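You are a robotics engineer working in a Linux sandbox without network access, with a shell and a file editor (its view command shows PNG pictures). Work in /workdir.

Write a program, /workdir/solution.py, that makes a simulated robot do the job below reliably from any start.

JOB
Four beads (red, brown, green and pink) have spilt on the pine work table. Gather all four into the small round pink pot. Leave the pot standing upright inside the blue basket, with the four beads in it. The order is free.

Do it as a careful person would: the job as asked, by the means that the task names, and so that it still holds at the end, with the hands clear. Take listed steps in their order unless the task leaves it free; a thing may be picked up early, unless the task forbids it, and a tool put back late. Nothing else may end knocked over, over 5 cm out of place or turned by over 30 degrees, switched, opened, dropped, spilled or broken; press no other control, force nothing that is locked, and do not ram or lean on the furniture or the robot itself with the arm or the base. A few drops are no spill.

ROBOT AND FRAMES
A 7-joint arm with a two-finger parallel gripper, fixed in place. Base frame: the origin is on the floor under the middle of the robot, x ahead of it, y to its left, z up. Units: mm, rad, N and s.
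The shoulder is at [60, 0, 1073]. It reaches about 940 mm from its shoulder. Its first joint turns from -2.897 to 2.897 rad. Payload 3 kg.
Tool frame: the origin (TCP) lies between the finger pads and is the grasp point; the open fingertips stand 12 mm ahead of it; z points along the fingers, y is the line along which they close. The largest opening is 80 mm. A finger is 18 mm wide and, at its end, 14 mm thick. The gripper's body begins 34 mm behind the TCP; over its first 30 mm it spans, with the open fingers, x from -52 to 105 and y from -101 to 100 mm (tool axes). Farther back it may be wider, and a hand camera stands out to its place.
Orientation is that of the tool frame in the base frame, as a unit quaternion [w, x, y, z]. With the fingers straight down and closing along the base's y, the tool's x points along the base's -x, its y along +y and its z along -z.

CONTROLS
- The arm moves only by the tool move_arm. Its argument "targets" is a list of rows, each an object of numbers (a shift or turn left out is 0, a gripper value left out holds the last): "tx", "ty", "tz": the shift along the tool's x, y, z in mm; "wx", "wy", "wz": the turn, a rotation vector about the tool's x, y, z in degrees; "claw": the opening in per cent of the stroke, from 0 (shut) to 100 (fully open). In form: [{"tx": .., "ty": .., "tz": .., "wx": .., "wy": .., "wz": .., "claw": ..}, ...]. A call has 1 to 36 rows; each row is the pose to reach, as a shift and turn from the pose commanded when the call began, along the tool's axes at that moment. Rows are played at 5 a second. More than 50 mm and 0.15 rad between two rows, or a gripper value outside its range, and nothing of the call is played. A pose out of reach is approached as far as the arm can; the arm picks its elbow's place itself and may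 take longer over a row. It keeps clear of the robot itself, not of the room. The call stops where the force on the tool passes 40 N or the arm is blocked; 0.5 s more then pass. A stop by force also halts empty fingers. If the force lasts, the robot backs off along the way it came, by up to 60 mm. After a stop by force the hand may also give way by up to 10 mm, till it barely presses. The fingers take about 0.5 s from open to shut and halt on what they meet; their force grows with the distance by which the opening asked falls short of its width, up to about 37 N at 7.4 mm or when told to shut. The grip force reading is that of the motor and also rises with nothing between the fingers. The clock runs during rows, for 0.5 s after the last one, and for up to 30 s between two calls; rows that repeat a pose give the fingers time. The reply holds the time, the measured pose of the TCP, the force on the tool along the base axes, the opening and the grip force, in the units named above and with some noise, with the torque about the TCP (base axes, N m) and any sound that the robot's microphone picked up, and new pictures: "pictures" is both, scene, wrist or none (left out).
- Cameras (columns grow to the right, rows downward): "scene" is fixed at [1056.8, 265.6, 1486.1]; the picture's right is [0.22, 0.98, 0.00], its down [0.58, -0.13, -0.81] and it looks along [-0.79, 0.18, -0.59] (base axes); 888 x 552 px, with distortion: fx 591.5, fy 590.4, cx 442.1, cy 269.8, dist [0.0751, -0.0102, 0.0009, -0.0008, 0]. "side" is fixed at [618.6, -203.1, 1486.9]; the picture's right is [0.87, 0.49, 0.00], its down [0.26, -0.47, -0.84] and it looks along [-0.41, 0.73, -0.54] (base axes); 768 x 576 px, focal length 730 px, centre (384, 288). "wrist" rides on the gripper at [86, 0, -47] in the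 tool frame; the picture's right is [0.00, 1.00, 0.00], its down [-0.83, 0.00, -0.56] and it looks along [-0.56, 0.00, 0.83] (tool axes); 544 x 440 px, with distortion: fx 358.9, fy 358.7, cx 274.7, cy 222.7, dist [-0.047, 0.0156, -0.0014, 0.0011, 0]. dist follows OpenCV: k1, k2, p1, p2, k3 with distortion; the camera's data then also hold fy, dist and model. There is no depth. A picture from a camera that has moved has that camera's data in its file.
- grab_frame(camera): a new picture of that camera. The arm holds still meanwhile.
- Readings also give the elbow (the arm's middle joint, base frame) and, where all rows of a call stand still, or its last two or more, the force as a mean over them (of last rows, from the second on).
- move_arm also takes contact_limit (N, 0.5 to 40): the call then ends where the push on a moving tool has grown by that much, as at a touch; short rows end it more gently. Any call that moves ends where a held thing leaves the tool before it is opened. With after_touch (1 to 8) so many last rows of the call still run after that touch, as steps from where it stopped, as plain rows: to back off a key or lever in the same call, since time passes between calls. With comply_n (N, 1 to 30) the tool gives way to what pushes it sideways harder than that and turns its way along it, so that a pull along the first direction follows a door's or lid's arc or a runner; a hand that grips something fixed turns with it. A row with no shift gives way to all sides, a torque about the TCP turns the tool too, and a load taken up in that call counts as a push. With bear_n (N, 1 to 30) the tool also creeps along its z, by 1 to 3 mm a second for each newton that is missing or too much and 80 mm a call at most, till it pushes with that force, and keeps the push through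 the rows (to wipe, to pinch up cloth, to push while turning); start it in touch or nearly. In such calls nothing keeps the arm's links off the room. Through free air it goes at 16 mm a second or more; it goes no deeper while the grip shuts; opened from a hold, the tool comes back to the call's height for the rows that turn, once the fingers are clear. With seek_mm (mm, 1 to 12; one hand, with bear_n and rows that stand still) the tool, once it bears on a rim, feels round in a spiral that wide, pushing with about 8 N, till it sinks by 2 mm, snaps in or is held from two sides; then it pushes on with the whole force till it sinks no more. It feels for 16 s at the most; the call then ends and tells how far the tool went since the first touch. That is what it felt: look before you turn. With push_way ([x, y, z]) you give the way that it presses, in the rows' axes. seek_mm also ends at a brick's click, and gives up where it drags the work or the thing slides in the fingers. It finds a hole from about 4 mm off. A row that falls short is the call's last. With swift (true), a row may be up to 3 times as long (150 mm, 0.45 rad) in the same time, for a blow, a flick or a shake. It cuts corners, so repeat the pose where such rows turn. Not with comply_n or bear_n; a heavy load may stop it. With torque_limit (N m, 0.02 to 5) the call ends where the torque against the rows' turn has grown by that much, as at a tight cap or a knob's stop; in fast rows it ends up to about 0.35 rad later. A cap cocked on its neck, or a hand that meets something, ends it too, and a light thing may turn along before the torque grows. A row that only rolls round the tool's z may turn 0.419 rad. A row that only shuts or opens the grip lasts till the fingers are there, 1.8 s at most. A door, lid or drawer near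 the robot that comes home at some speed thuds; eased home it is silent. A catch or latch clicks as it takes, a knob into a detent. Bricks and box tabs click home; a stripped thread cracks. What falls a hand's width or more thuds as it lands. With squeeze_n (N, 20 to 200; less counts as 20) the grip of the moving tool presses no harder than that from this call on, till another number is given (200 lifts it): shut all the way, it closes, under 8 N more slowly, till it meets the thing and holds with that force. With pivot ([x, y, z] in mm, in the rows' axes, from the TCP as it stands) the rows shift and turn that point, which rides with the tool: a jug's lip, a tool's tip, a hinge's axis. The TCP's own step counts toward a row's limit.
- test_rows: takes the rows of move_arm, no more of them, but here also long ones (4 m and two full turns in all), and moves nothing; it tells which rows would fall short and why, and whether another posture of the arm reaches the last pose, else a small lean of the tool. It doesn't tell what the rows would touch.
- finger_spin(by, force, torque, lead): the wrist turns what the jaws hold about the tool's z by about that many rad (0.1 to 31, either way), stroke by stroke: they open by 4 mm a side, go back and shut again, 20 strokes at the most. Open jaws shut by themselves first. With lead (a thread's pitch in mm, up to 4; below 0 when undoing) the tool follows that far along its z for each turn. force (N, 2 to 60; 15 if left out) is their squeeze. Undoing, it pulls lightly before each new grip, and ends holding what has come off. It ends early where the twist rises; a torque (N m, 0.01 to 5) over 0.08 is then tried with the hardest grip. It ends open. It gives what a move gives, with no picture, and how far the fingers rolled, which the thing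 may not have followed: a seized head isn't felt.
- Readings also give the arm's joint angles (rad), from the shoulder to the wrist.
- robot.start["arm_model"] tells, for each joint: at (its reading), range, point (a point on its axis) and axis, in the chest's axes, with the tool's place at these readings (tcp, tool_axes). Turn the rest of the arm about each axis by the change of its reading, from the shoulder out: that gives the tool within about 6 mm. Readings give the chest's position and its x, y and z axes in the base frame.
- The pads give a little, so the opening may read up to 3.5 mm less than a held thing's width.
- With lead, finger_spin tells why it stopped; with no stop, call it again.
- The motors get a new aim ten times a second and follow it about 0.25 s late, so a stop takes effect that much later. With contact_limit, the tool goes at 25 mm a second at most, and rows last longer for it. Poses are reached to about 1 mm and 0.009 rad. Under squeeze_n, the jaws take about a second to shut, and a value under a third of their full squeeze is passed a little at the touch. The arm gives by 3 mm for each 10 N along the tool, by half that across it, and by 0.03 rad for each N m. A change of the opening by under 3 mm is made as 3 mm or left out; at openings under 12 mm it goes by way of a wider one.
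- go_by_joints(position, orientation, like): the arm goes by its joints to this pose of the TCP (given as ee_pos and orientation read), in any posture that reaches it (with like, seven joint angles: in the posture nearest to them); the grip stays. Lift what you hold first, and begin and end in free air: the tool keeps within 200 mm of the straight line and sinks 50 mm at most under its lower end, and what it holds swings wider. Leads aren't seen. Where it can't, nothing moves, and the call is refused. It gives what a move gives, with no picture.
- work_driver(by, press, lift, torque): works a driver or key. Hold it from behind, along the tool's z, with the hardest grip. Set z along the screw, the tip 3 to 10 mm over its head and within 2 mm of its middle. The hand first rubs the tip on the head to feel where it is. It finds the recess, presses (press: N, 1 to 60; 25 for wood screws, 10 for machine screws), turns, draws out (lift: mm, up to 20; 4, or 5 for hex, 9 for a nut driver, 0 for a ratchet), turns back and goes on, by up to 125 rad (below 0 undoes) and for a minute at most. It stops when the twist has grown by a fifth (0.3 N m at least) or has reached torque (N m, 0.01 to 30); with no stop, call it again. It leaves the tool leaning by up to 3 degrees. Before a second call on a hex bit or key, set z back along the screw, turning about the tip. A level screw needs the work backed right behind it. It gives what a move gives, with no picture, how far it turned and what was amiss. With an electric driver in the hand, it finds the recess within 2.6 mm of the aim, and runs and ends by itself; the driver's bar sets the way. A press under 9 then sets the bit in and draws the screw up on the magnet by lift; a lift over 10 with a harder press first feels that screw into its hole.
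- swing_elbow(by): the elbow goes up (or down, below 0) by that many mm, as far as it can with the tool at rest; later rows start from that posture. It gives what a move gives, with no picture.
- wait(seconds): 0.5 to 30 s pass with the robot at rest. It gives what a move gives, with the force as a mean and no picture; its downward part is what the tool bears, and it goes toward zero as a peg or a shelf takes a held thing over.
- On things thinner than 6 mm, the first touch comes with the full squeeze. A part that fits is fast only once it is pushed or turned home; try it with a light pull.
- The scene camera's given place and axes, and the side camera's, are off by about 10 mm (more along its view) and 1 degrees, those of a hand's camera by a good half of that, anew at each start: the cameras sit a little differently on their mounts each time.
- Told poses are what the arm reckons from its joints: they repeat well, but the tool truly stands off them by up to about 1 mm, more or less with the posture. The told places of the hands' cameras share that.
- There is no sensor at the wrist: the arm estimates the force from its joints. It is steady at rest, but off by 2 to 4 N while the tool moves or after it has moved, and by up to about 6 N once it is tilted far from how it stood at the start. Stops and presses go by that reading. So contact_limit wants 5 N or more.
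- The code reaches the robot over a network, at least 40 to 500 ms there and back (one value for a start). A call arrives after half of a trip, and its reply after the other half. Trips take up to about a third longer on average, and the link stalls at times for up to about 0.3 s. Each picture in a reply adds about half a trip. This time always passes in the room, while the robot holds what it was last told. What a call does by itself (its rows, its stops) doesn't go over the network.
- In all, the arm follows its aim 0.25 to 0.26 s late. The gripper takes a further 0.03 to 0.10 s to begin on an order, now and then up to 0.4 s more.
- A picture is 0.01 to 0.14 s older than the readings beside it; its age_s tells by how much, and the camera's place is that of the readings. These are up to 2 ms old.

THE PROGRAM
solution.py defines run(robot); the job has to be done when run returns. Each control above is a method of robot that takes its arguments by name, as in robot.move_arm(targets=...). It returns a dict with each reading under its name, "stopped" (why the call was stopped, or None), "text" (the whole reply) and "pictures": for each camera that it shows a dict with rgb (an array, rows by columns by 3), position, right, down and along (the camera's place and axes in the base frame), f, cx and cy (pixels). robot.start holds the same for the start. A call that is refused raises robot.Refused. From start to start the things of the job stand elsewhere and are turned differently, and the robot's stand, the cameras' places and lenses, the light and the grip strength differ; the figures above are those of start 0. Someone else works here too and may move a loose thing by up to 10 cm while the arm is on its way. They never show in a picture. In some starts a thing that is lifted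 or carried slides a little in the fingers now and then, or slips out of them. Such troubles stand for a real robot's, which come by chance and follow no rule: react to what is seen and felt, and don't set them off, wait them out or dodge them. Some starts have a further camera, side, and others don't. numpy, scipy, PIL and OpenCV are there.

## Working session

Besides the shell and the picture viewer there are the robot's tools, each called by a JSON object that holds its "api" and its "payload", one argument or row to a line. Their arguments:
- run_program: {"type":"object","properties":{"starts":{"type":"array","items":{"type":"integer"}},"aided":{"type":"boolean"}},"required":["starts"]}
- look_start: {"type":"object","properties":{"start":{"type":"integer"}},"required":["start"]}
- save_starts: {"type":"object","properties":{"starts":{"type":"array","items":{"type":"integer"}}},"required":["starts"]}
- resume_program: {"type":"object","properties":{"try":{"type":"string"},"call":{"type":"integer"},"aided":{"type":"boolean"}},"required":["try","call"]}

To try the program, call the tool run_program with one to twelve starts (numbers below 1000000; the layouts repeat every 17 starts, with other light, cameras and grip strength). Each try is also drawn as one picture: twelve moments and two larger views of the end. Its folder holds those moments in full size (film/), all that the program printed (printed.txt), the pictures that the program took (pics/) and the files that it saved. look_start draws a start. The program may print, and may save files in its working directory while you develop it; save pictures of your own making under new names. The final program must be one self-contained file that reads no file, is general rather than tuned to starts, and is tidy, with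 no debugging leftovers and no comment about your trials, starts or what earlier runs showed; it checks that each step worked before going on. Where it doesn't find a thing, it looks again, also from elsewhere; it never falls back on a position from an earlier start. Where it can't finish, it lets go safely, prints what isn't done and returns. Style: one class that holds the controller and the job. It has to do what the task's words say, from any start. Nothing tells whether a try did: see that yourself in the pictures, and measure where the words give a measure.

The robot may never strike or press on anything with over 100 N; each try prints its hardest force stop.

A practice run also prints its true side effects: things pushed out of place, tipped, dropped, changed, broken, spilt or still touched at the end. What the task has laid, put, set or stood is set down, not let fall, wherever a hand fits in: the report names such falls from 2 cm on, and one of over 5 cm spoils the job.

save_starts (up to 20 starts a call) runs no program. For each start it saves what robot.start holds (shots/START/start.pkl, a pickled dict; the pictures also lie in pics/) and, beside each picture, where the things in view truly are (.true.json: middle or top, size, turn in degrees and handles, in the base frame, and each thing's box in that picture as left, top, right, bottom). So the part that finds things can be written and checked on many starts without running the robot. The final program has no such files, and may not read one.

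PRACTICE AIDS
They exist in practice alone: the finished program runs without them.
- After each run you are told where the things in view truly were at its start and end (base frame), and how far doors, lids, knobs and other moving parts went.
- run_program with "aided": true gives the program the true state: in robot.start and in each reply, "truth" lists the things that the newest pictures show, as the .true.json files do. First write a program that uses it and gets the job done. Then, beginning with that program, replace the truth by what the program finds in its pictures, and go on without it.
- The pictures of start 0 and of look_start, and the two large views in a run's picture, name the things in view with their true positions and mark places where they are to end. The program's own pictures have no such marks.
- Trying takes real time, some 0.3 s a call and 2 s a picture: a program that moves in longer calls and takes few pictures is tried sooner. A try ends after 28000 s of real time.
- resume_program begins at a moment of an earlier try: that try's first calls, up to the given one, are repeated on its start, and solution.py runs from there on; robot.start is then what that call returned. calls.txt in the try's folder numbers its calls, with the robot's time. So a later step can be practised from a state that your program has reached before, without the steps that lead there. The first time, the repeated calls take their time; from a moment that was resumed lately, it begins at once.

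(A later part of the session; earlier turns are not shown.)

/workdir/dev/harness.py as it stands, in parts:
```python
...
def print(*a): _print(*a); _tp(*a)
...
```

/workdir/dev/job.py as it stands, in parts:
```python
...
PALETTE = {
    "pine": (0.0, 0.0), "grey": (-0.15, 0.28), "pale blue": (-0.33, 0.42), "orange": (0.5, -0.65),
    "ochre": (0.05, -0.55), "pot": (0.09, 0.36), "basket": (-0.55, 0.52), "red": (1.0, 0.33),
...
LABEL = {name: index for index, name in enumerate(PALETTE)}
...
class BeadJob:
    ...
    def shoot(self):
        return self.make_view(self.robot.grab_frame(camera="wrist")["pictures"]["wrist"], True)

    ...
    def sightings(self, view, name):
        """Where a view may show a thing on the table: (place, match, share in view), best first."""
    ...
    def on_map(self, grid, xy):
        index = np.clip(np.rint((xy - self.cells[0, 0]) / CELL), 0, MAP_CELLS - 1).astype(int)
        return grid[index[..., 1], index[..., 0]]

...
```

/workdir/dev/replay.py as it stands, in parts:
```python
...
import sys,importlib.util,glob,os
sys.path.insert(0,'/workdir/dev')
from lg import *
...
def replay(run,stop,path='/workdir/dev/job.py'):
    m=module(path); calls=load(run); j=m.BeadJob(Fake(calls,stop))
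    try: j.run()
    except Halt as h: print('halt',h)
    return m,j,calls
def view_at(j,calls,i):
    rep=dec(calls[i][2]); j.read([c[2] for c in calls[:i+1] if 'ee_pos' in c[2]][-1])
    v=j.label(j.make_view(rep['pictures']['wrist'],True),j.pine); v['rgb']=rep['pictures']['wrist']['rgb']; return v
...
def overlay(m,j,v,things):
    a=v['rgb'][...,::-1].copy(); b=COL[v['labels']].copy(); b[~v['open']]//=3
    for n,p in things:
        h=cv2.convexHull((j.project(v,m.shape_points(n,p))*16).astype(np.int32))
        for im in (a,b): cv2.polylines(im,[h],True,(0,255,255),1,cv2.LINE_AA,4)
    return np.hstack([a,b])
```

{"api": "run_program", "payload": {
  "starts": [35,36,37,39,40,41,42,43,44,45]
}}

```text
start 35: the program ran to its end; ended at 280 s after 129 calls; force stops 0; side effects: none; picture: runs/012_start35/film.png
truly, at the start (base frame, mm): big bead middle [702.0, 506.0, 768.0], turned 39.0 degrees; bead pot middle [477.0, 448.0, 780.0], turned 124.0 degrees; big bead middle [681.0, 415.0, 768.0], turned 24.0 degrees; big bead middle [260.0, 519.0, 768.0], turned -64.0 degrees; big bead middle [481.0, 260.0, 768.0], turned -107.0 degrees; blue basket top [228.0, 726.0, 764.0], turned -24.0 degrees; card box middle [460.0, 580.0, 770.0], turned -52.0 degrees; plastic basket middle [228.0, 726.0, 812.0], turned -24.0 degrees; black charger middle [578.0, 573.0, 771.0], turned -70.0 degrees
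truly, at the end (base frame, mm): big bead middle [251.0, 746.0, 776.0], turned 85.0 degrees; bead pot middle [236.0, 765.0, 784.0], turned 160.0 degrees; big bead middle [219.0, 753.0, 777.0], turned -179.0 degrees; big bead middle [243.0, 783.0, 776.0], turned 123.0 degrees; big bead middle [241.0, 763.0, 776.0], turned -4.0 degrees; blue basket top [228.0, 726.0, 764.0], turned -24.0 degrees; plastic basket middle [228.0, 726.0, 812.0], turned -24.0 degrees; small cable plug middle [457.0, 924.0, 763.0], turned 50.0 degrees; charging cable middle [458.0, 917.0, 762.0]; large cable plug middle [497.0, 867.0, 763.0], turned -5.0 degrees; cleaning bowl middle [-120.0, 902.0, 891.0], turned -90.0 degrees; card box middle [460.0, 580.0, 770.0], turned -52.0 degrees; bubble blower toy middle [581.0, 733.0, 776.0], turned 80.0 degrees; orange toy trigger middle [575.0, 713.0, 775.0], slid to -0.0 (shut 0.0, open 5.0); black charger middle [578.0, 573.0, 771.0], turned -70.0 degrees
truly, parts that move: orange toy trigger slides from 0 (shut) to 5 (open) mm: -0 at the start, -0 to -0 on the way, -0 at the end; red stapler arm turns from 0 (shut) to 6 (open) degrees: -0 at the start, -0 to -0 on the way, -0 at the end; grey remote swing button slides from 0 (shut) to 2 (open) mm: -0 at the start, -0 to -0 on the way, -0 at the end; grey remote mode button slides from 0 (shut) to 2 (open) mm: -0 at the start, -0 to -0 on the way, -0 at the end; grey remote timer button slides from 0 (shut) to 2 (open) mm: -0 at the start, -0 to -0 on the way, -0 at the end
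Done: the pot stands in the basket with all four beads.

start 36: the program ran to its end; ended at 284 s after 130 calls; force stops 0; side effects: none; picture: runs/012_start36/film.png
truly, at the start (base frame, mm): big bead middle [691.0, 412.0, 768.0], turned 170.0 degrees; bead pot middle [347.0, 318.0, 780.0], turned 24.0 degrees; big bead middle [834.0, 220.0, 768.0], turned 44.0 degrees; big bead middle [477.0, 239.0, 768.0], turned 167.0 degrees; big bead middle [483.0, 513.0, 768.0], turned 153.0 degrees; blue basket top [331.0, 781.0, 764.0], turned -144.0 degrees
truly, at the end (base frame, mm): big bead middle [373.0, 748.0, 776.0], turned -163.0 degrees; bead pot middle [354.0, 749.0, 784.0], turned 54.0 degrees; big bead middle [337.0, 743.0, 776.0], turned 106.0 degrees; big bead middle [353.0, 763.0, 776.0], turned 110.0 degrees; big bead middle [359.0, 730.0, 777.0], turned -164.0 degrees; blue basket top [331.0, 781.0, 764.0], turned -144.0 degrees; plastic basket middle [331.0, 781.0, 812.0], turned -144.0 degrees; small cable plug middle [557.0, 824.0, 763.0], turned 50.0 degrees; charging cable middle [558.0, 817.0, 762.0]; large cable plug middle [597.0, 767.0, 763.0], turned -5.0 degrees; cleaning bowl middle [-20.0, 802.0, 891.0], turned -90.0 degrees; card box middle [560.0, 480.0, 770.0], turned -52.0 degrees; bubble blower toy middle [681.0, 633.0, 776.0], turned 80.0 degrees; orange toy trigger middle [675.0, 613.0, 775.0], slid to -0.0 (shut 0.0, open 5.0)
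truly, parts that move: orange toy trigger slides from 0 (shut) to 5 (open) mm: -0 at the start, -0 to -0 on the way, -0 at the end; red stapler arm turns from 0 (shut) to 6 (open) degrees: -0 at the start, -0 to -0 on the way, -0 at the end; grey remote mode button slides from 0 (shut) to 2 (open) mm: -0 at the start, -0 to -0 on the way, -0 at the end; grey remote power button slides from 0 (shut) to 2 (open) mm: -0 at the start, -0 to -0 on the way, -0 at the end; grey remote swing button slides from 0 (shut) to 2 (open) mm: -0 at the start, -0 to -0 on the way, -0 at the end; grey remote timer button slides from 0 (shut) to 2 (open) mm: -0 at the start, -0 to -0 on the way, -0 at the end
Done: the pot stands in the basket with all four beads.

start 37: the program ran to its end; ended at 295 s after 143 calls; force stops 0; side effects: none; picture: runs/012_start37/film.png
truly, at the start (base frame, mm): big bead middle [725.0, 451.0, 768.0], turned -154.0 degrees; bead pot middle [626.0, 362.0, 780.0], turned 109.0 degrees; big bead middle [598.0, 474.0, 768.0], turned 112.0 degrees; big bead middle [64.0, 401.0, 768.0], turned 170.0 degrees; big bead middle [267.0, 576.0, 768.0], turned 2.0 degrees; blue basket top [167.0, 779.0, 764.0], turned 25.0 degrees; card box middle [410.0, 580.0, 770.0], turned -52.0 degrees; black charger middle [528.0, 573.0, 771.0], turned -70.0 degrees
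truly, at the end (base frame, mm): big bead middle [186.0, 754.0, 776.0], turned -89.0 degrees; bead pot middle [183.0, 743.0, 784.0], turned -173.0 degrees; big bead middle [177.0, 729.0, 776.0], turned 36.0 degrees; big bead middle [195.0, 738.0, 776.0], turned -149.0 degrees; big bead middle [167.0, 747.0, 776.0], turned 30.0 degrees; blue basket top [167.0, 779.0, 764.0], turned 25.0 degrees; plastic basket middle [167.0, 779.0, 812.0], turned 25.0 degrees; card box middle [410.0, 580.0, 770.0], turned -52.0 degrees; small cable plug middle [407.0, 924.0, 763.0], turned 50.0 degrees; charging cable middle [408.0, 917.0, 762.0]; large cable plug middle [447.0, 867.0, 763.0], turned -5.0 degrees; cleaning bowl middle [-170.0, 902.0, 891.0], turned -90.0 degrees; bubble blower toy middle [531.0, 733.0, 776.0], turned 80.0 degrees; orange toy trigger middle [525.0, 713.0, 775.0], slid to -0.0 (shut 0.0, open 5.0); black charger middle [528.0, 573.0, 771.0], turned -70.0 degrees
truly, parts that move: orange toy trigger slides from 0 (shut) to 5 (open) mm: -0 at the start, -0 to -0 on the way, -0 at the end; red stapler arm turns from 0 (shut) to 6 (open) degrees: -0 at the start, -0 to -0 on the way, -0 at the end; grey remote swing button slides from 0 (shut) to 2 (open) mm: -0 at the start, -0 to -0 on the way, -0 at the end; grey remote mode button slides from 0 (shut) to 2 (open) mm: -0 at the start, -0 to -0 on the way, -0 at the end; grey remote timer button slides from 0 (shut) to 2 (open) mm: -0 at the start, -0 to -0 on the way, -0 at the end; grey remote fan button slides from 0 (shut) to 2 (open) mm: -0 at the start, -0 to -0 on the way, -0 at the end
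Setback: the green bead is not under the hand.
Done: the pot stands in the basket with all four beads.

start 39: the program ran to its end; ended at 421 s after 191 calls; force stops 0; side effects: none; picture: runs/012_start39/film.png
truly, at the start (base frame, mm): big bead middle [475.0, 329.0, 768.0], turned 60.0 degrees; bead pot middle [736.0, 438.0, 780.0], turned -101.0 degrees; big bead middle [548.0, 361.0, 768.0], turned 41.0 degrees; big bead middle [183.0, 431.0, 768.0], turned -10.0 degrees; big bead middle [299.0, 261.0, 768.0], turned 5.0 degrees
truly, at the end (base frame, mm): big bead middle [261.0, 800.0, 776.0], turned 103.0 degrees; bead pot middle [248.0, 800.0, 784.0], turned -94.0 degrees; big bead middle [242.0, 796.0, 776.0], turned 51.0 degrees; big bead middle [225.0, 783.0, 777.0], turned -50.0 degrees; big bead middle [249.0, 814.0, 776.0], turned 150.0 degrees; blue basket top [268.0, 766.0, 764.0], turned 23.0 degrees; plastic basket middle [268.0, 766.0, 812.0], turned 23.0 degrees; cleaning bowl middle [-70.0, 902.0, 891.0], turned -90.0 degrees; small cable plug middle [507.0, 924.0, 763.0], turned 50.0 degrees; charging cable middle [508.0, 917.0, 762.0]; large cable plug middle [547.0, 867.0, 763.0], turned -5.0 degrees; card box middle [510.0, 580.0, 770.0], turned -52.0 degrees; bubble blower toy middle [631.0, 733.0, 776.0], turned 80.0 degrees
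truly, parts that move: orange toy trigger slides from 0 (shut) to 5 (open) mm: -0 at the start, -0 to -0 on the way, -0 at the end; red stapler arm turns from 0 (shut) to 6 (open) degrees: -0 at the start, -0 to -0 on the way, -0 at the end; grey remote power button slides from 0 (shut) to 2 (open) mm: -0 at the start, -0 to -0 on the way, -0 at the end; grey remote mode button slides from 0 (shut) to 2 (open) mm: -0 at the start, -0 to -0 on the way, -0 at the end; grey remote swing button slides from 0 (shut) to 2 (open) mm: -0 at the start, -0 to -0 on the way, -0 at the end; blue pencil case lid turns from 0 (shut) to 170 (open) degrees: -0 at the start, -0 to -0 on the way, -0 at the end
Setback: the pink bead slipped out of the fingers.
Setback: the pink bead would not go down into the pot.
Done: the pot stands in the basket with all four beads.

start 40: the program crashed; ended at 452 s after 199 calls; force stops 0; side effects: none; picture: runs/012_start40/film.png
truly, at the start (base frame, mm): big bead middle [672.0, 459.0, 768.0], turned 40.0 degrees; bead pot middle [562.0, 372.0, 780.0], turned 133.0 degrees; big bead middle [359.0, 362.0, 768.0], turned -4.0 degrees; big bead middle [327.0, 499.0, 768.0], turned -66.0 degrees; big bead middle [458.0, 493.0, 768.0], turned 85.0 degrees
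truly, at the end (base frame, mm): big bead middle [195.0, 961.0, 777.0], turned 166.0 degrees; bead pot middle [191.0, 933.0, 784.0], turned -170.0 degrees; big bead middle [204.0, 911.0, 777.0], turned -126.0 degrees; big bead middle [193.0, 928.0, 776.0], turned -38.0 degrees; big bead middle [177.0, 942.0, 776.0], turned 158.0 degrees; blue basket top [181.0, 895.0, 764.0], turned -30.0 degrees; plastic basket middle [181.0, 895.0, 812.0], turned -30.0 degrees; small cable plug middle [407.0, 974.0, 763.0], turned 50.0 degrees; charging cable middle [408.0, 967.0, 762.0]; cleaning bowl middle [-170.0, 952.0, 891.0], turned -90.0 degrees; large cable plug middle [447.0, 917.0, 763.0], turned -5.0 degrees
truly, parts that move: orange toy trigger slides from 0 (shut) to 5 (open) mm: -0 at the start, -0 to -0 on the way, -0 at the end; red stapler arm turns from 0 (shut) to 6 (open) degrees: -0 at the start, -0 to -0 on the way, -0 at the end; grey remote mode button slides from 0 (shut) to 2 (open) mm: -0 at the start, -0 to -0 on the way, -0 at the end; grey remote swing button slides from 0 (shut) to 2 (open) mm: -0 at the start, -0 to -0 on the way, -0 at the end; grey remote timer button slides from 0 (shut) to 2 (open) mm: -0 at the start, -0 to -0 on the way, -0 at the end; blue pencil case lid turns from 0 (shut) to 170 (open) degrees: -0 at the start, -0 to -0 on the way, -0 at the end
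Setback: the pot is nowhere to be seen.
Traceback (most recent call last):
  File "solution.py", line 1128, in run
    BeadJob(log).run()
    ~~~~~~~~~~~~~~~~^^
  File "solution.py", line 1068, in run
    self.attempt(self.stow_pot)
    ~~~~~~~~~~~~^^^^^^^^^^^^^^^
  File "solution.py", line 1034, in attempt
    action()
    ~~~~~~^^
  File "solution.py", line 1032, in <lambda>
    for count, action in enumerate([lambda: step(*arguments)] + [self.recover] * 4):
                                            ~~~~^^^^^^^^^^^^
  File "solution.py", line 993, in stow_pot
    place = self.plan_basket_place()
  File "solution.py", line 1114, in outer
    out = inner(self, *a)
  File "solution.py", line 874, in plan_basket_place
    basket, pot = self.places["basket"], self.places["pot"]
                                         ~~~~~~~~~~~^^^^^^^
KeyError: 'pot'

start 41: the program ran to its end; ended at 350 s after 177 calls; force stops 0; side effects: none; picture: runs/012_start41/film.png
truly, at the start (base frame, mm): big bead middle [607.0, 435.0, 768.0], turned -108.0 degrees; bead pot middle [747.0, 442.0, 780.0], turned 139.0 degrees; big bead middle [696.0, 329.0, 768.0], turned 29.0 degrees; big bead middle [614.0, 312.0, 768.0], turned -34.0 degrees; big bead middle [305.0, 333.0, 768.0], turned -5.0 degrees; blue basket top [343.0, 850.0, 764.0], turned 4.0 degrees
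truly, at the end (base frame, mm): big bead middle [352.0, 905.0, 777.0], turned -45.0 degrees; bead pot middle [337.0, 884.0, 784.0], turned 154.0 degrees; big bead middle [326.0, 877.0, 776.0], turned 45.0 degrees; big bead middle [334.0, 899.0, 776.0], turned 6.0 degrees; big bead middle [352.0, 883.0, 776.0], turned -30.0 degrees; blue basket top [343.0, 847.0, 764.0], turned 1.0 degrees; plastic basket middle [343.0, 847.0, 812.0], turned 1.0 degrees; small cable plug middle [507.0, 924.0, 763.0], turned 50.0 degrees; charging cable middle [508.0, 917.0, 762.0]; large cable plug middle [547.0, 867.0, 763.0], turned -5.0 degrees; bubble blower toy middle [631.0, 733.0, 776.0], turned 80.0 degrees; card box middle [510.0, 580.0, 770.0], turned -52.0 degrees; orange toy trigger middle [625.0, 713.0, 775.0], slid to -0.0 (shut 0.0, open 5.0); cleaning bowl middle [-70.0, 902.0, 891.0], turned -90.0 degrees; blue pencil case lid middle [730.0, 899.0, 782.0], turned to -0.0 degrees (shut 0.0, open 170.0); black charger middle [628.0, 573.0, 771.0], turned -70.0 degrees
truly, parts that move: orange toy trigger slides from 0 (shut) to 5 (open) mm: -0 at the start, -0 to -0 on the way, -0 at the end; red stapler arm turns from 0 (shut) to 6 (open) degrees: -0 at the start, -0 to -0 on the way, -0 at the end; grey remote mode button slides from 0 (shut) to 2 (open) mm: -0 at the start, -0 to -0 on the way, -0 at the end; grey remote swing button slides from 0 (shut) to 2 (open) mm: -0 at the start, -0 to -0 on the way, -0 at the end; blue pencil case lid turns from 0 (shut) to 170 (open) degrees: -0 at the start, -0 to -0 on the way, -0 at the end
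Setback: the fingers missed the green bead.
Done: the pot stands in the basket with all four beads.

start 42: the program ran to its end; ended at 358 s after 158 calls; force stops 0; side effects: none; picture: runs/012_start42/film.png
truly, at the start (base frame, mm): big bead middle [484.0, 615.0, 768.0], turned -2.0 degrees; bead pot middle [444.0, 413.0, 780.0], turned -56.0 degrees; big bead middle [640.0, 501.0, 768.0], turned 30.0 degrees; big bead middle [284.0, 564.0, 768.0], turned 7.0 degrees; big bead middle [292.0, 400.0, 768.0], turned -109.0 degrees; blue basket top [31.0, 778.0, 764.0], turned 101.0 degrees
truly, at the end (base frame, mm): big bead middle [7.0, 752.0, 777.0], turned 49.0 degrees; bead pot middle [-12.0, 770.0, 784.0], turned 54.0 degrees; big bead middle [-8.0, 796.0, 777.0], turned -6.0 degrees; big bead middle [-11.0, 777.0, 776.0], turned 136.0 degrees; big bead middle [-13.0, 753.0, 776.0], turned -29.0 degrees; blue basket top [27.0, 776.0, 764.0], turned 103.0 degrees; plastic basket middle [27.0, 776.0, 812.0], turned 103.0 degrees; card box middle [260.0, 680.0, 770.0], turned -52.0 degrees; cleaning bowl middle [-320.0, 1002.0, 891.0], turned -90.0 degrees; large cable plug middle [297.0, 967.0, 763.0], turned -5.0 degrees; charging cable middle [258.0, 1017.0, 762.0]; small cable plug middle [257.0, 1024.0, 763.0], turned 50.0 degrees; bubble blower toy middle [381.0, 833.0, 776.0], turned 80.0 degrees; orange toy trigger middle [375.0, 813.0, 775.0], slid to -0.0 (shut 0.0, open 5.0); black charger middle [378.0, 673.0, 771.0], turned -70.0 degrees
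truly, parts that move: orange toy trigger slides from 0 (shut) to 5 (open) mm: -0 at the start, -0 to -0 on the way, -0 at the end; red stapler arm turns from 0 (shut) to 6 (open) degrees: -0 at the start, -0 to -0 on the way, -0 at the end; grey remote swing button slides from 0 (shut) to 2 (open) mm: -0 at the start, -0 to -0 on the way, -0 at the end; grey remote mode button slides from 0 (shut) to 2 (open) mm: -0 at the start, -0 to -0 on the way, -0 at the end; grey remote timer button slides from 0 (shut) to 2 (open) mm: -0 at the start, -0 to -0 on the way, -0 at the end; grey remote fan button slides from 0 (shut) to 2 (open) mm: -0 at the start, -0 to -0 on the way, -0 at the end
Done: the pot stands in the basket with all four beads.

start 43: the program ran to its end; ended at 278 s after 133 calls; force stops 0; side effects: none; picture: runs/012_start43/film.png
truly, at the start (base frame, mm): big bead middle [438.0, 259.0, 768.0], turned -69.0 degrees; bead pot middle [680.0, 432.0, 780.0], turned -86.0 degrees; big bead middle [636.0, 360.0, 768.0], turned -51.0 degrees; big bead middle [213.0, 371.0, 768.0], turned 108.0 degrees; big bead middle [516.0, 482.0, 768.0], turned -102.0 degrees; blue basket top [224.0, 686.0, 764.0], turned -154.0 degrees
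truly, at the end (base frame, mm): big bead middle [245.0, 627.0, 777.0], turned 14.0 degrees; bead pot middle [240.0, 652.0, 784.0], turned -65.0 degrees; big bead middle [215.0, 660.0, 777.0], turned -112.0 degrees; big bead middle [246.0, 661.0, 776.0], turned -12.0 degrees; big bead middle [230.0, 644.0, 776.0], turned -144.0 degrees; blue basket top [224.0, 686.0, 764.0], turned -154.0 degrees; plastic basket middle [224.0, 686.0, 812.0], turned -154.0 degrees; card box middle [460.0, 580.0, 770.0], turned -52.0 degrees; bubble blower toy middle [581.0, 733.0, 776.0], turned 80.0 degrees; large cable plug middle [497.0, 867.0, 763.0], turned -5.0 degrees; black charger middle [578.0, 573.0, 771.0], turned -70.0 degrees; orange toy trigger middle [575.0, 713.0, 775.0], slid to -0.0 (shut 0.0, open 5.0); charging cable middle [458.0, 917.0, 762.0]; small cable plug middle [457.0, 924.0, 763.0], turned 50.0 degrees; cleaning bowl middle [-120.0, 902.0, 891.0], turned -90.0 degrees
truly, parts that move: orange toy trigger slides from 0 (shut) to 5 (open) mm: -0 at the start, -0 to -0 on the way, -0 at the end; red stapler arm turns from 0 (shut) to 6 (open) degrees: -0 at the start, -0 to -0 on the way, -0 at the end; grey remote swing button slides from 0 (shut) to 2 (open) mm: -0 at the start, -0 to -0 on the way, -0 at the end; grey remote mode button slides from 0 (shut) to 2 (open) mm: -0 at the start, -0 to -0 on the way, -0 at the end; grey remote timer button slides from 0 (shut) to 2 (open) mm: -0 at the start, -0 to -0 on the way, -0 at the end; blue pencil case lid turns from 0 (shut) to 170 (open) degrees: -0 at the start, -0 to -0 on the way, -0 at the end
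Done: the pot stands in the basket with all four beads.

start 44: the program ran to its end; ended at 245 s after 124 calls; force stops 0; side effects: none; picture: runs/012_start44/film.png
truly, at the start (base frame, mm): big bead middle [626.0, 15.0, 768.0], turned -90.0 degrees; bead pot middle [548.0, -115.0, 780.0], turned 59.0 degrees; big bead middle [718.0, -67.0, 768.0], turned 178.0 degrees; big bead middle [432.0, 4.0, 768.0], turned -19.0 degrees; big bead middle [472.0, 194.0, 768.0], turned -159.0 degrees; blue basket top [665.0, 347.0, 764.0], turned 130.0 degrees; plastic basket middle [665.0, 347.0, 812.0], turned 130.0 degrees
truly, at the end (base frame, mm): big bead middle [621.0, 314.0, 776.0], turned -63.0 degrees; bead pot middle [636.0, 317.0, 784.0], turned 96.0 degrees; big bead middle [659.0, 318.0, 777.0], turned -102.0 degrees; big bead middle [627.0, 334.0, 776.0], turned -49.0 degrees; big bead middle [639.0, 308.0, 776.0], turned 143.0 degrees; blue basket top [665.0, 347.0, 764.0], turned 130.0 degrees; plastic basket middle [665.0, 347.0, 812.0], turned 130.0 degrees; card box middle [735.0, 85.0, 770.0], turned -97.0 degrees; cleaning bowl middle [553.0, 723.0, 891.0], turned -135.0 degrees; large cable plug middle [964.0, 262.0, 763.0], turned -50.0 degrees; charging cable middle [972.0, 325.0, 762.0]; small cable plug middle [976.0, 331.0, 763.0], turned 5.0 degrees; bubble blower toy middle [929.0, 108.0, 776.0], turned 35.0 degrees; orange toy trigger middle [911.0, 98.0, 775.0], slid to -0.0 (shut 0.0, open 5.0); black charger middle [813.0, -3.0, 771.0], turned -115.0 degrees
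truly, parts that move: orange toy trigger slides from 0 (shut) to 5 (open) mm: -0 at the start, -0 to -0 on the way, -0 at the end; red stapler arm turns from 0 (shut) to 6 (open) degrees: -0 at the start, -0 to -0 on the way, -0 at the end; grey remote swing button slides from 0 (shut) to 2 (open) mm: -0 at the start, -0 to -0 on the way, -0 at the end; grey remote mode button slides from 0 (shut) to 2 (open) mm: -0 at the start, -0 to -0 on the way, -0 at the end
Done: the pot stands in the basket with all four beads.

start 45: the program ran to its end; ended at 157 s after 59 calls; force stops 0; side effects: none; picture: runs/012_start45/film.png
truly, at the start (base frame, mm): big bead middle [656.0, 418.0, 768.0], turned -110.0 degrees; bead pot middle [519.0, 376.0, 780.0], turned -24.0 degrees; big bead middle [489.0, 502.0, 768.0], turned -171.0 degrees; big bead middle [316.0, 347.0, 768.0], turned -162.0 degrees; big bead middle [331.0, 486.0, 768.0], turned -2.0 degrees; blue basket top [297.0, 828.0, 764.0], turned 144.0 degrees; card box middle [510.0, 580.0, 770.0], turned -52.0 degrees
truly, at the end (base frame, mm): big bead middle [656.0, 418.0, 768.0], turned -110.0 degrees; bead pot middle [519.0, 376.0, 780.0], turned -24.0 degrees; big bead middle [489.0, 502.0, 768.0], turned -171.0 degrees; big bead middle [316.0, 347.0, 768.0], turned -162.0 degrees; big bead middle [331.0, 486.0, 768.0], turned -2.0 degrees; blue basket top [297.0, 828.0, 764.0], turned 144.0 degrees; black charger middle [628.0, 573.0, 771.0], turned -70.0 degrees; ballpoint pen middle [709.0, 588.0, 764.0], turned -40.0 degrees; card box middle [510.0, 580.0, 770.0], turned -52.0 degrees
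truly, parts that move: orange toy trigger slides from 0 (shut) to 5 (open) mm: -0 at the start, -0 to -0 on the way, -0 at the end; red stapler arm turns from 0 (shut) to 6 (open) degrees: -0 at the start, -0 to -0 on the way, -0 at the end; grey remote mode button slides from 0 (shut) to 2 (open) mm: -0 at the start, -0 to -0 on the way, -0 at the end; grey remote swing button slides from 0 (shut) to 2 (open) mm: -0 at the start, -0 to -0 on the way, -0 at the end
Setback: the basket is nowhere to be seen.
Not done: the survey failed, so nothing was moved.
```

```bash
cd /workdir; for s in 45 40 39; do echo == $s; cut -c1-230 runs/012_start$s/trace.txt; done; python3 dev/lg.py 12_45 0 59 20 | grep -v grab | tail -3
```

```text
== 45
  calibrate 758.05 [ 7.4  6.2 -8.1  0.2 -0.1  0.2] {'pot': array([520.4, 376.5]), 'red': array([657.7, 418.7]), 'brown': array([490.2, 502.3]), 'green': array([317.1, 347.5]), 'pink': array([331.9, 486.9])}
  calibrate 760.24 [ 8.3  5.2 -9.7 -0.  -0.1  0.2] {'pot': array([519.9, 376.4]), 'red': array([657.4, 418.2]), 'brown': array([490. , 501.9]), 'green': array([316.9, 347.3]), 'pink': array([332. , 486.4])}
  calibrate 760.17 [ 8.5  5.  -9.6 -0.1 -0.1  0.2] {'pot': array([519.9, 376.3]), 'red': array([657.4, 418.1]), 'brown': array([490. , 501.9]), 'green': array([317.1, 347.2]), 'pink': array([331.9, 486.6])}
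Setback: the basket is nowhere to be seen.
  [58] let_go [ 655.3  291.4 1078.9   26.3    0.2    8.5]
Not done: the survey failed, so nothing was moved.
cpu 10
== 40
  calibrate 757.63 [-7.1 -0.7  0.9  0.3  0.8  0.4] {'pot': array([562.8, 371.4]), 'red': array([673. , 459.3]), 'brown': array([358. , 362.6]), 'green': array([325.7, 498.8]), 'pink': array([457.4, 493.1])}
  calibrate 760.45 [ 0.1 -0.8 -3.   0.2 -0.2  0.2] {'pot': array([561.4, 372.3]), 'red': array([672. , 459.3]), 'brown': array([358.5, 361.8]), 'green': array([326.3, 499.4]), 'pink': array([457.3, 493.1])}
  calibrate 760.55 [ 0.  -0.7 -3.   0.2 -0.2  0.2] {'pot': array([561.4, 372.3]), 'red': array([671.9, 459.3]), 'brown': array([358.5, 361.9]), 'green': array([326.2, 499.3]), 'pink': array([457.3, 493.1])}
  [29] surveyed 9 [179.4 898.6 760.5 -30.6]
  [39 t=101.4] take red [ 670.6  457.8  774.3 -149.9   -0.1    0.3] 17.9 [670.8 458.4 760.5   0. ]
  [45] let_go [ 570.   375.9  784.3 -150.1    0.1   12. ]
  [48] in pot [562.  372.1 760.5   0. ] {'red': array([24.6, 10.4])}
  [57 t=132.8] take brown [ 358.4  362.6  774.2 -134.8   -0.2    0.1] 17.9 [358.6 362.3 760.5   0. ]
  [64] let_go [556.8 363.9 783.8  59.9  -0.1  11.8]
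  [67] in pot [561.5 372.3 760.5   0. ] {'brown': array([-12.7, -24.1]), 'red': array([24.8, 10.4])}
  [76 t=169.2] take green [326.6 498.6 774.7  90.4   0.3   0.3] 17.2 [326.4 498.6 760.5   0. ]
  [82] let_go [559.1 368.2 783.9  60.3   0.3  11.9]
  [85] in pot [561.6 372.2 760.5   0. ] {'brown': array([-12.9, -24.3]), 'red': array([24.7, 10.4]), 'green': array([-4.3, -6.1])}
  [94 t=201.4] take pink [457.3 493.3 775.   75.    0.1   0.2] 17.9 [457.3 492.9 760.5   0. ]
  [100] let_go [561.1 388.5 795.5  90.    0.    0.3]
  [103] in pot [561.3 372.3 760.5   0. ] {'brown': array([-12.8, -24.3]), 'pink': array([-0.7, 15.4]), 'red': array([24.8, 10.5]), 'green': array([-4.5, -6.3])}
  basket [179.1 897.4 760.5 149.6] -> [158.1 738.8 760.5 149.6]
  [113 t=243.6] take basket [111.4 782.4 859.2 149.7 -10.5  -0.2] 3.9 [179.1 897.4 760.5 149.6]
  [116] let_go [ 90.7 623.4 859.8 149.7 -10.9   0. ]
  [123] in pot [561.4 372.4 760.5   0. ] {'brown': array([-12.9, -24.5]), 'pink': array([-0.5, 15.2]), 'red': array([24.7, 10.4]), 'green': array([-4.3, -6.5])}
  [130 t=278.1] take pot [520.8 363.1 790.4 100.3  -5.1  20.1] 4.3 [560.8 372.  760.5   0. ]
  [139] let_go [150.6 739.1 793.6 158.   -5.   20.2]
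  [142] in pot [165.1 776.9 764.5   0. ] {'brown': array([ 12.9, -23.7]), 'pink': array([-13.6,   8.4]), 'red': array([ 4.2, 27.2]), 'green': array([ 3.2, -5.2])}
  [150 t=322.6] take basket [ 81.5 624.6 859.8 149.2 -10.5   0.2] 3.9 [151.7 738.1 760.5 -31.3]
  [153] let_go [111.  782.7 860.1 149.8 -11.1  -0.1]
Setback: the pot is nowhere to be seen.
  [194] let_go [ 629.8  339.9 1078.9   30.9    0.1    7.8]
cpu 30
== 39
  calibrate 760.2 [ 1.7  1.2  6.3 -0.4  0.4  0.2] {'pot': array([735.4, 438.1]), 'red': array([474.6, 328.9]), 'brown': array([547.6, 360.8]), 'green': array([183. , 430.8]), 'pink': array([298.6, 260.8])}
  calibrate 760.51 [ 1.6  2.6  5.9 -0.2  0.4  0.2] {'pot': array([735.7, 438.1]), 'red': array([475. , 329.1]), 'brown': array([547.8, 360.8]), 'green': array([183.1, 430.8]), 'pink': array([298.8, 260.6])}
  calibrate 760.51 [ 1.6  2.6  5.9 -0.2  0.4  0.2] {'pot': array([735.6, 438.1]), 'red': array([475. , 329.1]), 'brown': array([547.8, 360.8]), 'green': array([183.1, 430.8]), 'pink': array([298.8, 260.6])}
  [29] surveyed 9 [267.8 766.4 760.5  23.7]
  [38 t=106.1] take red [474.8 329.5 774.9 150.   -0.1   0.2] 18.0 [474.8 329.5 760.5   0. ]
  [45] let_go [ 746.3  438.3  784.4 -179.9   -0.1   11.8]
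  [48] in pot [736.3 438.5 760.5   0. ] {'red': array([13.3, -0.1])}
  [57 t=142.3] take brown [548.  361.6 774.4 179.9   0.1  -0.1] 18.0 [548.3 361.4 760.5   0. ]
  [63] let_go [724.4 438.6 795.9 179.6   0.3  11.9]
  [66] in pot [736.2 438.7 760.5   0. ] {'brown': array([-5., -1.]), 'red': array([13.5, -0.1])}
  [75 t=177.8] take green [ 183.4  431.4  774.8 -149.8   -0.3    0.1] 18.0 [183.2 431.4 760.5   0. ]
  [82] let_go [ 722.1  430.7  799.6 -150.1    0.2   11.5]
  [85] in pot [736.1 438.4 760.5   0. ] {'green': array([-24.2, -11.8]), 'brown': array([-5.2, -0.9]), 'red': array([13.3, -0.1])}
  [95 t=226.6] take pink [300.1 260.8 774.6  90.2   0.    0.2] 17.9 [299.7 261.  760.5   0. ]
   STOP call 98 [603.2, 412.6, 789.9] 0.0 stopped in row 5: the held thing left the tool; the commanded pose is now the measured one
Setback: the pink bead slipped out of the fingers.
  [99] let_go [603.  412.6 789.9 133.1  -0.1   8.7]
  [109 t=255.9] take pink [605.8 366.3 775.1 149.8   0.1   0.3] 17.1 [605.9 366.4 760.5   0. ]
Setback: the pink bead would not go down into the pot.
  [144] let_go [606.1 366.2 775.4 149.7  -0.    0.1]
  [154 t=340.0] take pink [605.6 365.8 775.  149.9   0.3  -0.1] 17.1 [606.3 365.9 760.5   0. ]
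  [160] let_go [ 740.3  446.8  798.3 -149.9    0.    11.5]
  [163] in pot [736.  438.9 760.5   0. ] {'green': array([-24.2, -11.7]), 'pink': array([ 5., 14.]), 'brown': array([-5.4, -1.6]), 'red': array([14.3, -1.4])}
  basket [267.5 764.6 760.5  22. ] -> [267.5 764.6 760.5  22. ]
  [169] in pot [736.1 439.  760.5   0. ] {'green': array([-24.2, -11.8]), 'pink': array([ 5.1, 13.9]), 'brown': array([-5.1, -1.6]), 'red': array([14.5, -1.5])}
  [176 t=383.9] take pot [ 751.7  401.   790.6 -159.8   -5.    20. ] 4.0 [736.3 438.4 760.5   0. ]
  [186] let_go [ 267.6  764.5  792.8 -149.9   -5.3   19.8]
  [189] in pot [247.2 800.  764.5   0. ] {'green': array([-22.8, -16.2]), 'pink': array([ 1., 12.]), 'brown': array([-5.7, -3.2]), 'red': array([13.5,  0.2])}
  [190] let_go [ 221.9  774.4  901.  -132.9    0.1   30.1]
Done: the pot stands in the basket with all four beads.
cpu 26
56 move_arm 14 {} 154.5 [ 655.3  291.4 1078.9] [26.3  0.2  8.4] w 79.9 gf 0.1 F [-0.3  0.5  0.6] 
58 move_arm 3 {} 156.2 [ 655.3  291.4 1078.9] [26.3  0.2  8.5] w 79.9 gf 0.1 F [-0.3  0.6  0.8] 
59 move_arm 2 {} 157.2 [ 655.3  291.4 1078.9] [26.3  0.2  8.4] w 79.9 gf 0.0 F [-0.3  0.4  0.5] 
```

View /workdir/pics/sheet.png

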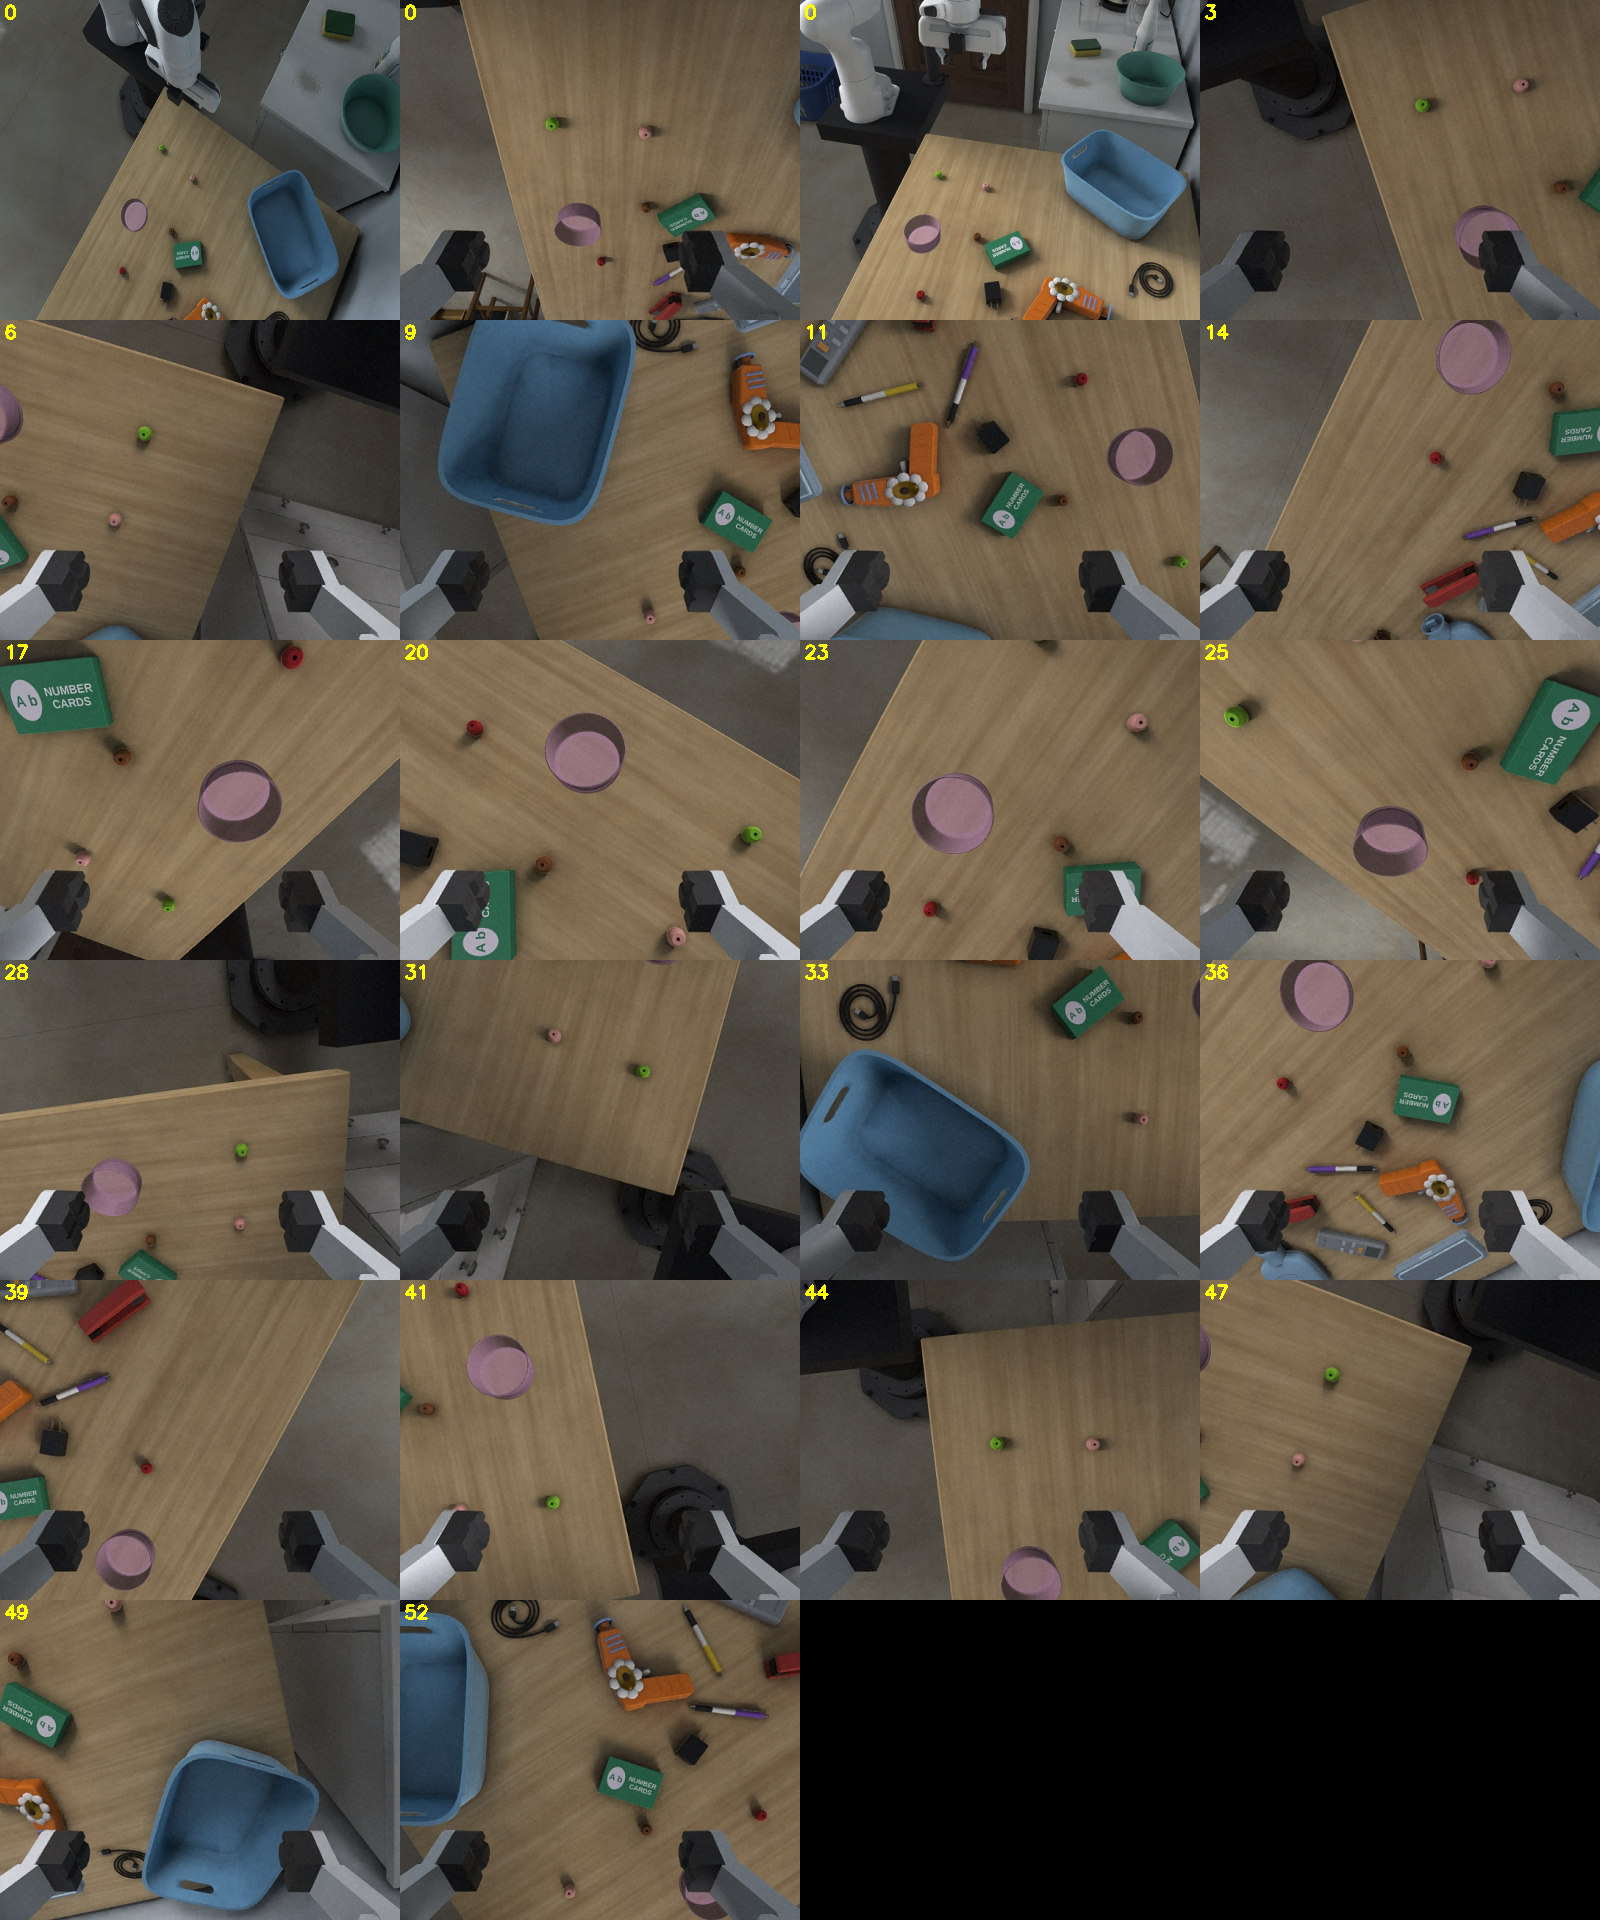

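```bash
cd /workdir && cat > /tmp/t.py <<'EOF'
import sys; sys.path.insert(0,'/workdir/dev')
from replay import *
ims=[]
m,j,calls=replay('12_45',28)
print(j.pine)
for i,n in ((9,'basket'),(33,'basket')):
    v=view_at(j,calls,i) ; s=j.sightings(v,n); print(i,[(p,round(a,2),round(b,2)) for p,a,b in s])
    mk=(v['labels']==m.LABEL['basket'])|(v['labels']==m.LABEL['pale blue'])
    print(np.percentile(v['tone'][mk][:,:2]-j.pine[:2],(5,50,95),axis=0).round(2).tolist())
    ims.append(overlay(m,j,v,[(n,p) for p,_,_ in s[:1]]))
print(j.on_map(j.edge_room,np.array([297.,828])))
m,j,calls=replay('12_40',160)
print(j.places)
for i in [k for k in range(153,175) if calls[k][0]=='grab_frame'][:4]:
    n='pot'
    v=view_at(j,calls,i) ; s=j.sightings(v,n); print(i,[(p,round(a,2),round(b,2)) for p,a,b in s])
    ims.append(overlay(m,j,v,[(n,p) for p,_,_ in s[:1]]))
print(j.on_map(j.edge_room,np.array([191.,933])))
ims=[cv2.resize(i,(1000,400)) for i in ims]
cv2.imwrite('/workdir/pics/o.png',np.vstack([np.hstack(ims[k:k+2]) for k in range(0,6,2)]))
EOF
python3 /tmp/t.py
```

```text
halt stop
[ 0.2 -0.3  4.6]
9 []
[[-0.67, 0.46], [-0.55, 0.52], [-0.46, 0.58]]
33 []
[[-0.68, 0.45], [-0.56, 0.52], [-0.43, 0.58]]
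-47.362793
halt stop
{'pot': array([192.6, 936. , 764.5,   0. ]), 'red': array([196.8, 963.2, 768.5,   0. ]), 'brown': array([205.5, 912.3, 768.5,   0. ]), 'green': array([195.8, 930.7, 768.5,   0. ]), 'pink': array([179. , 944.3, 768.5,   0. ]), 'basket': array([180.7, 894.2, 760.5, -27.5])}
157 []
159 []
161 []
164 []
-61.125587
```

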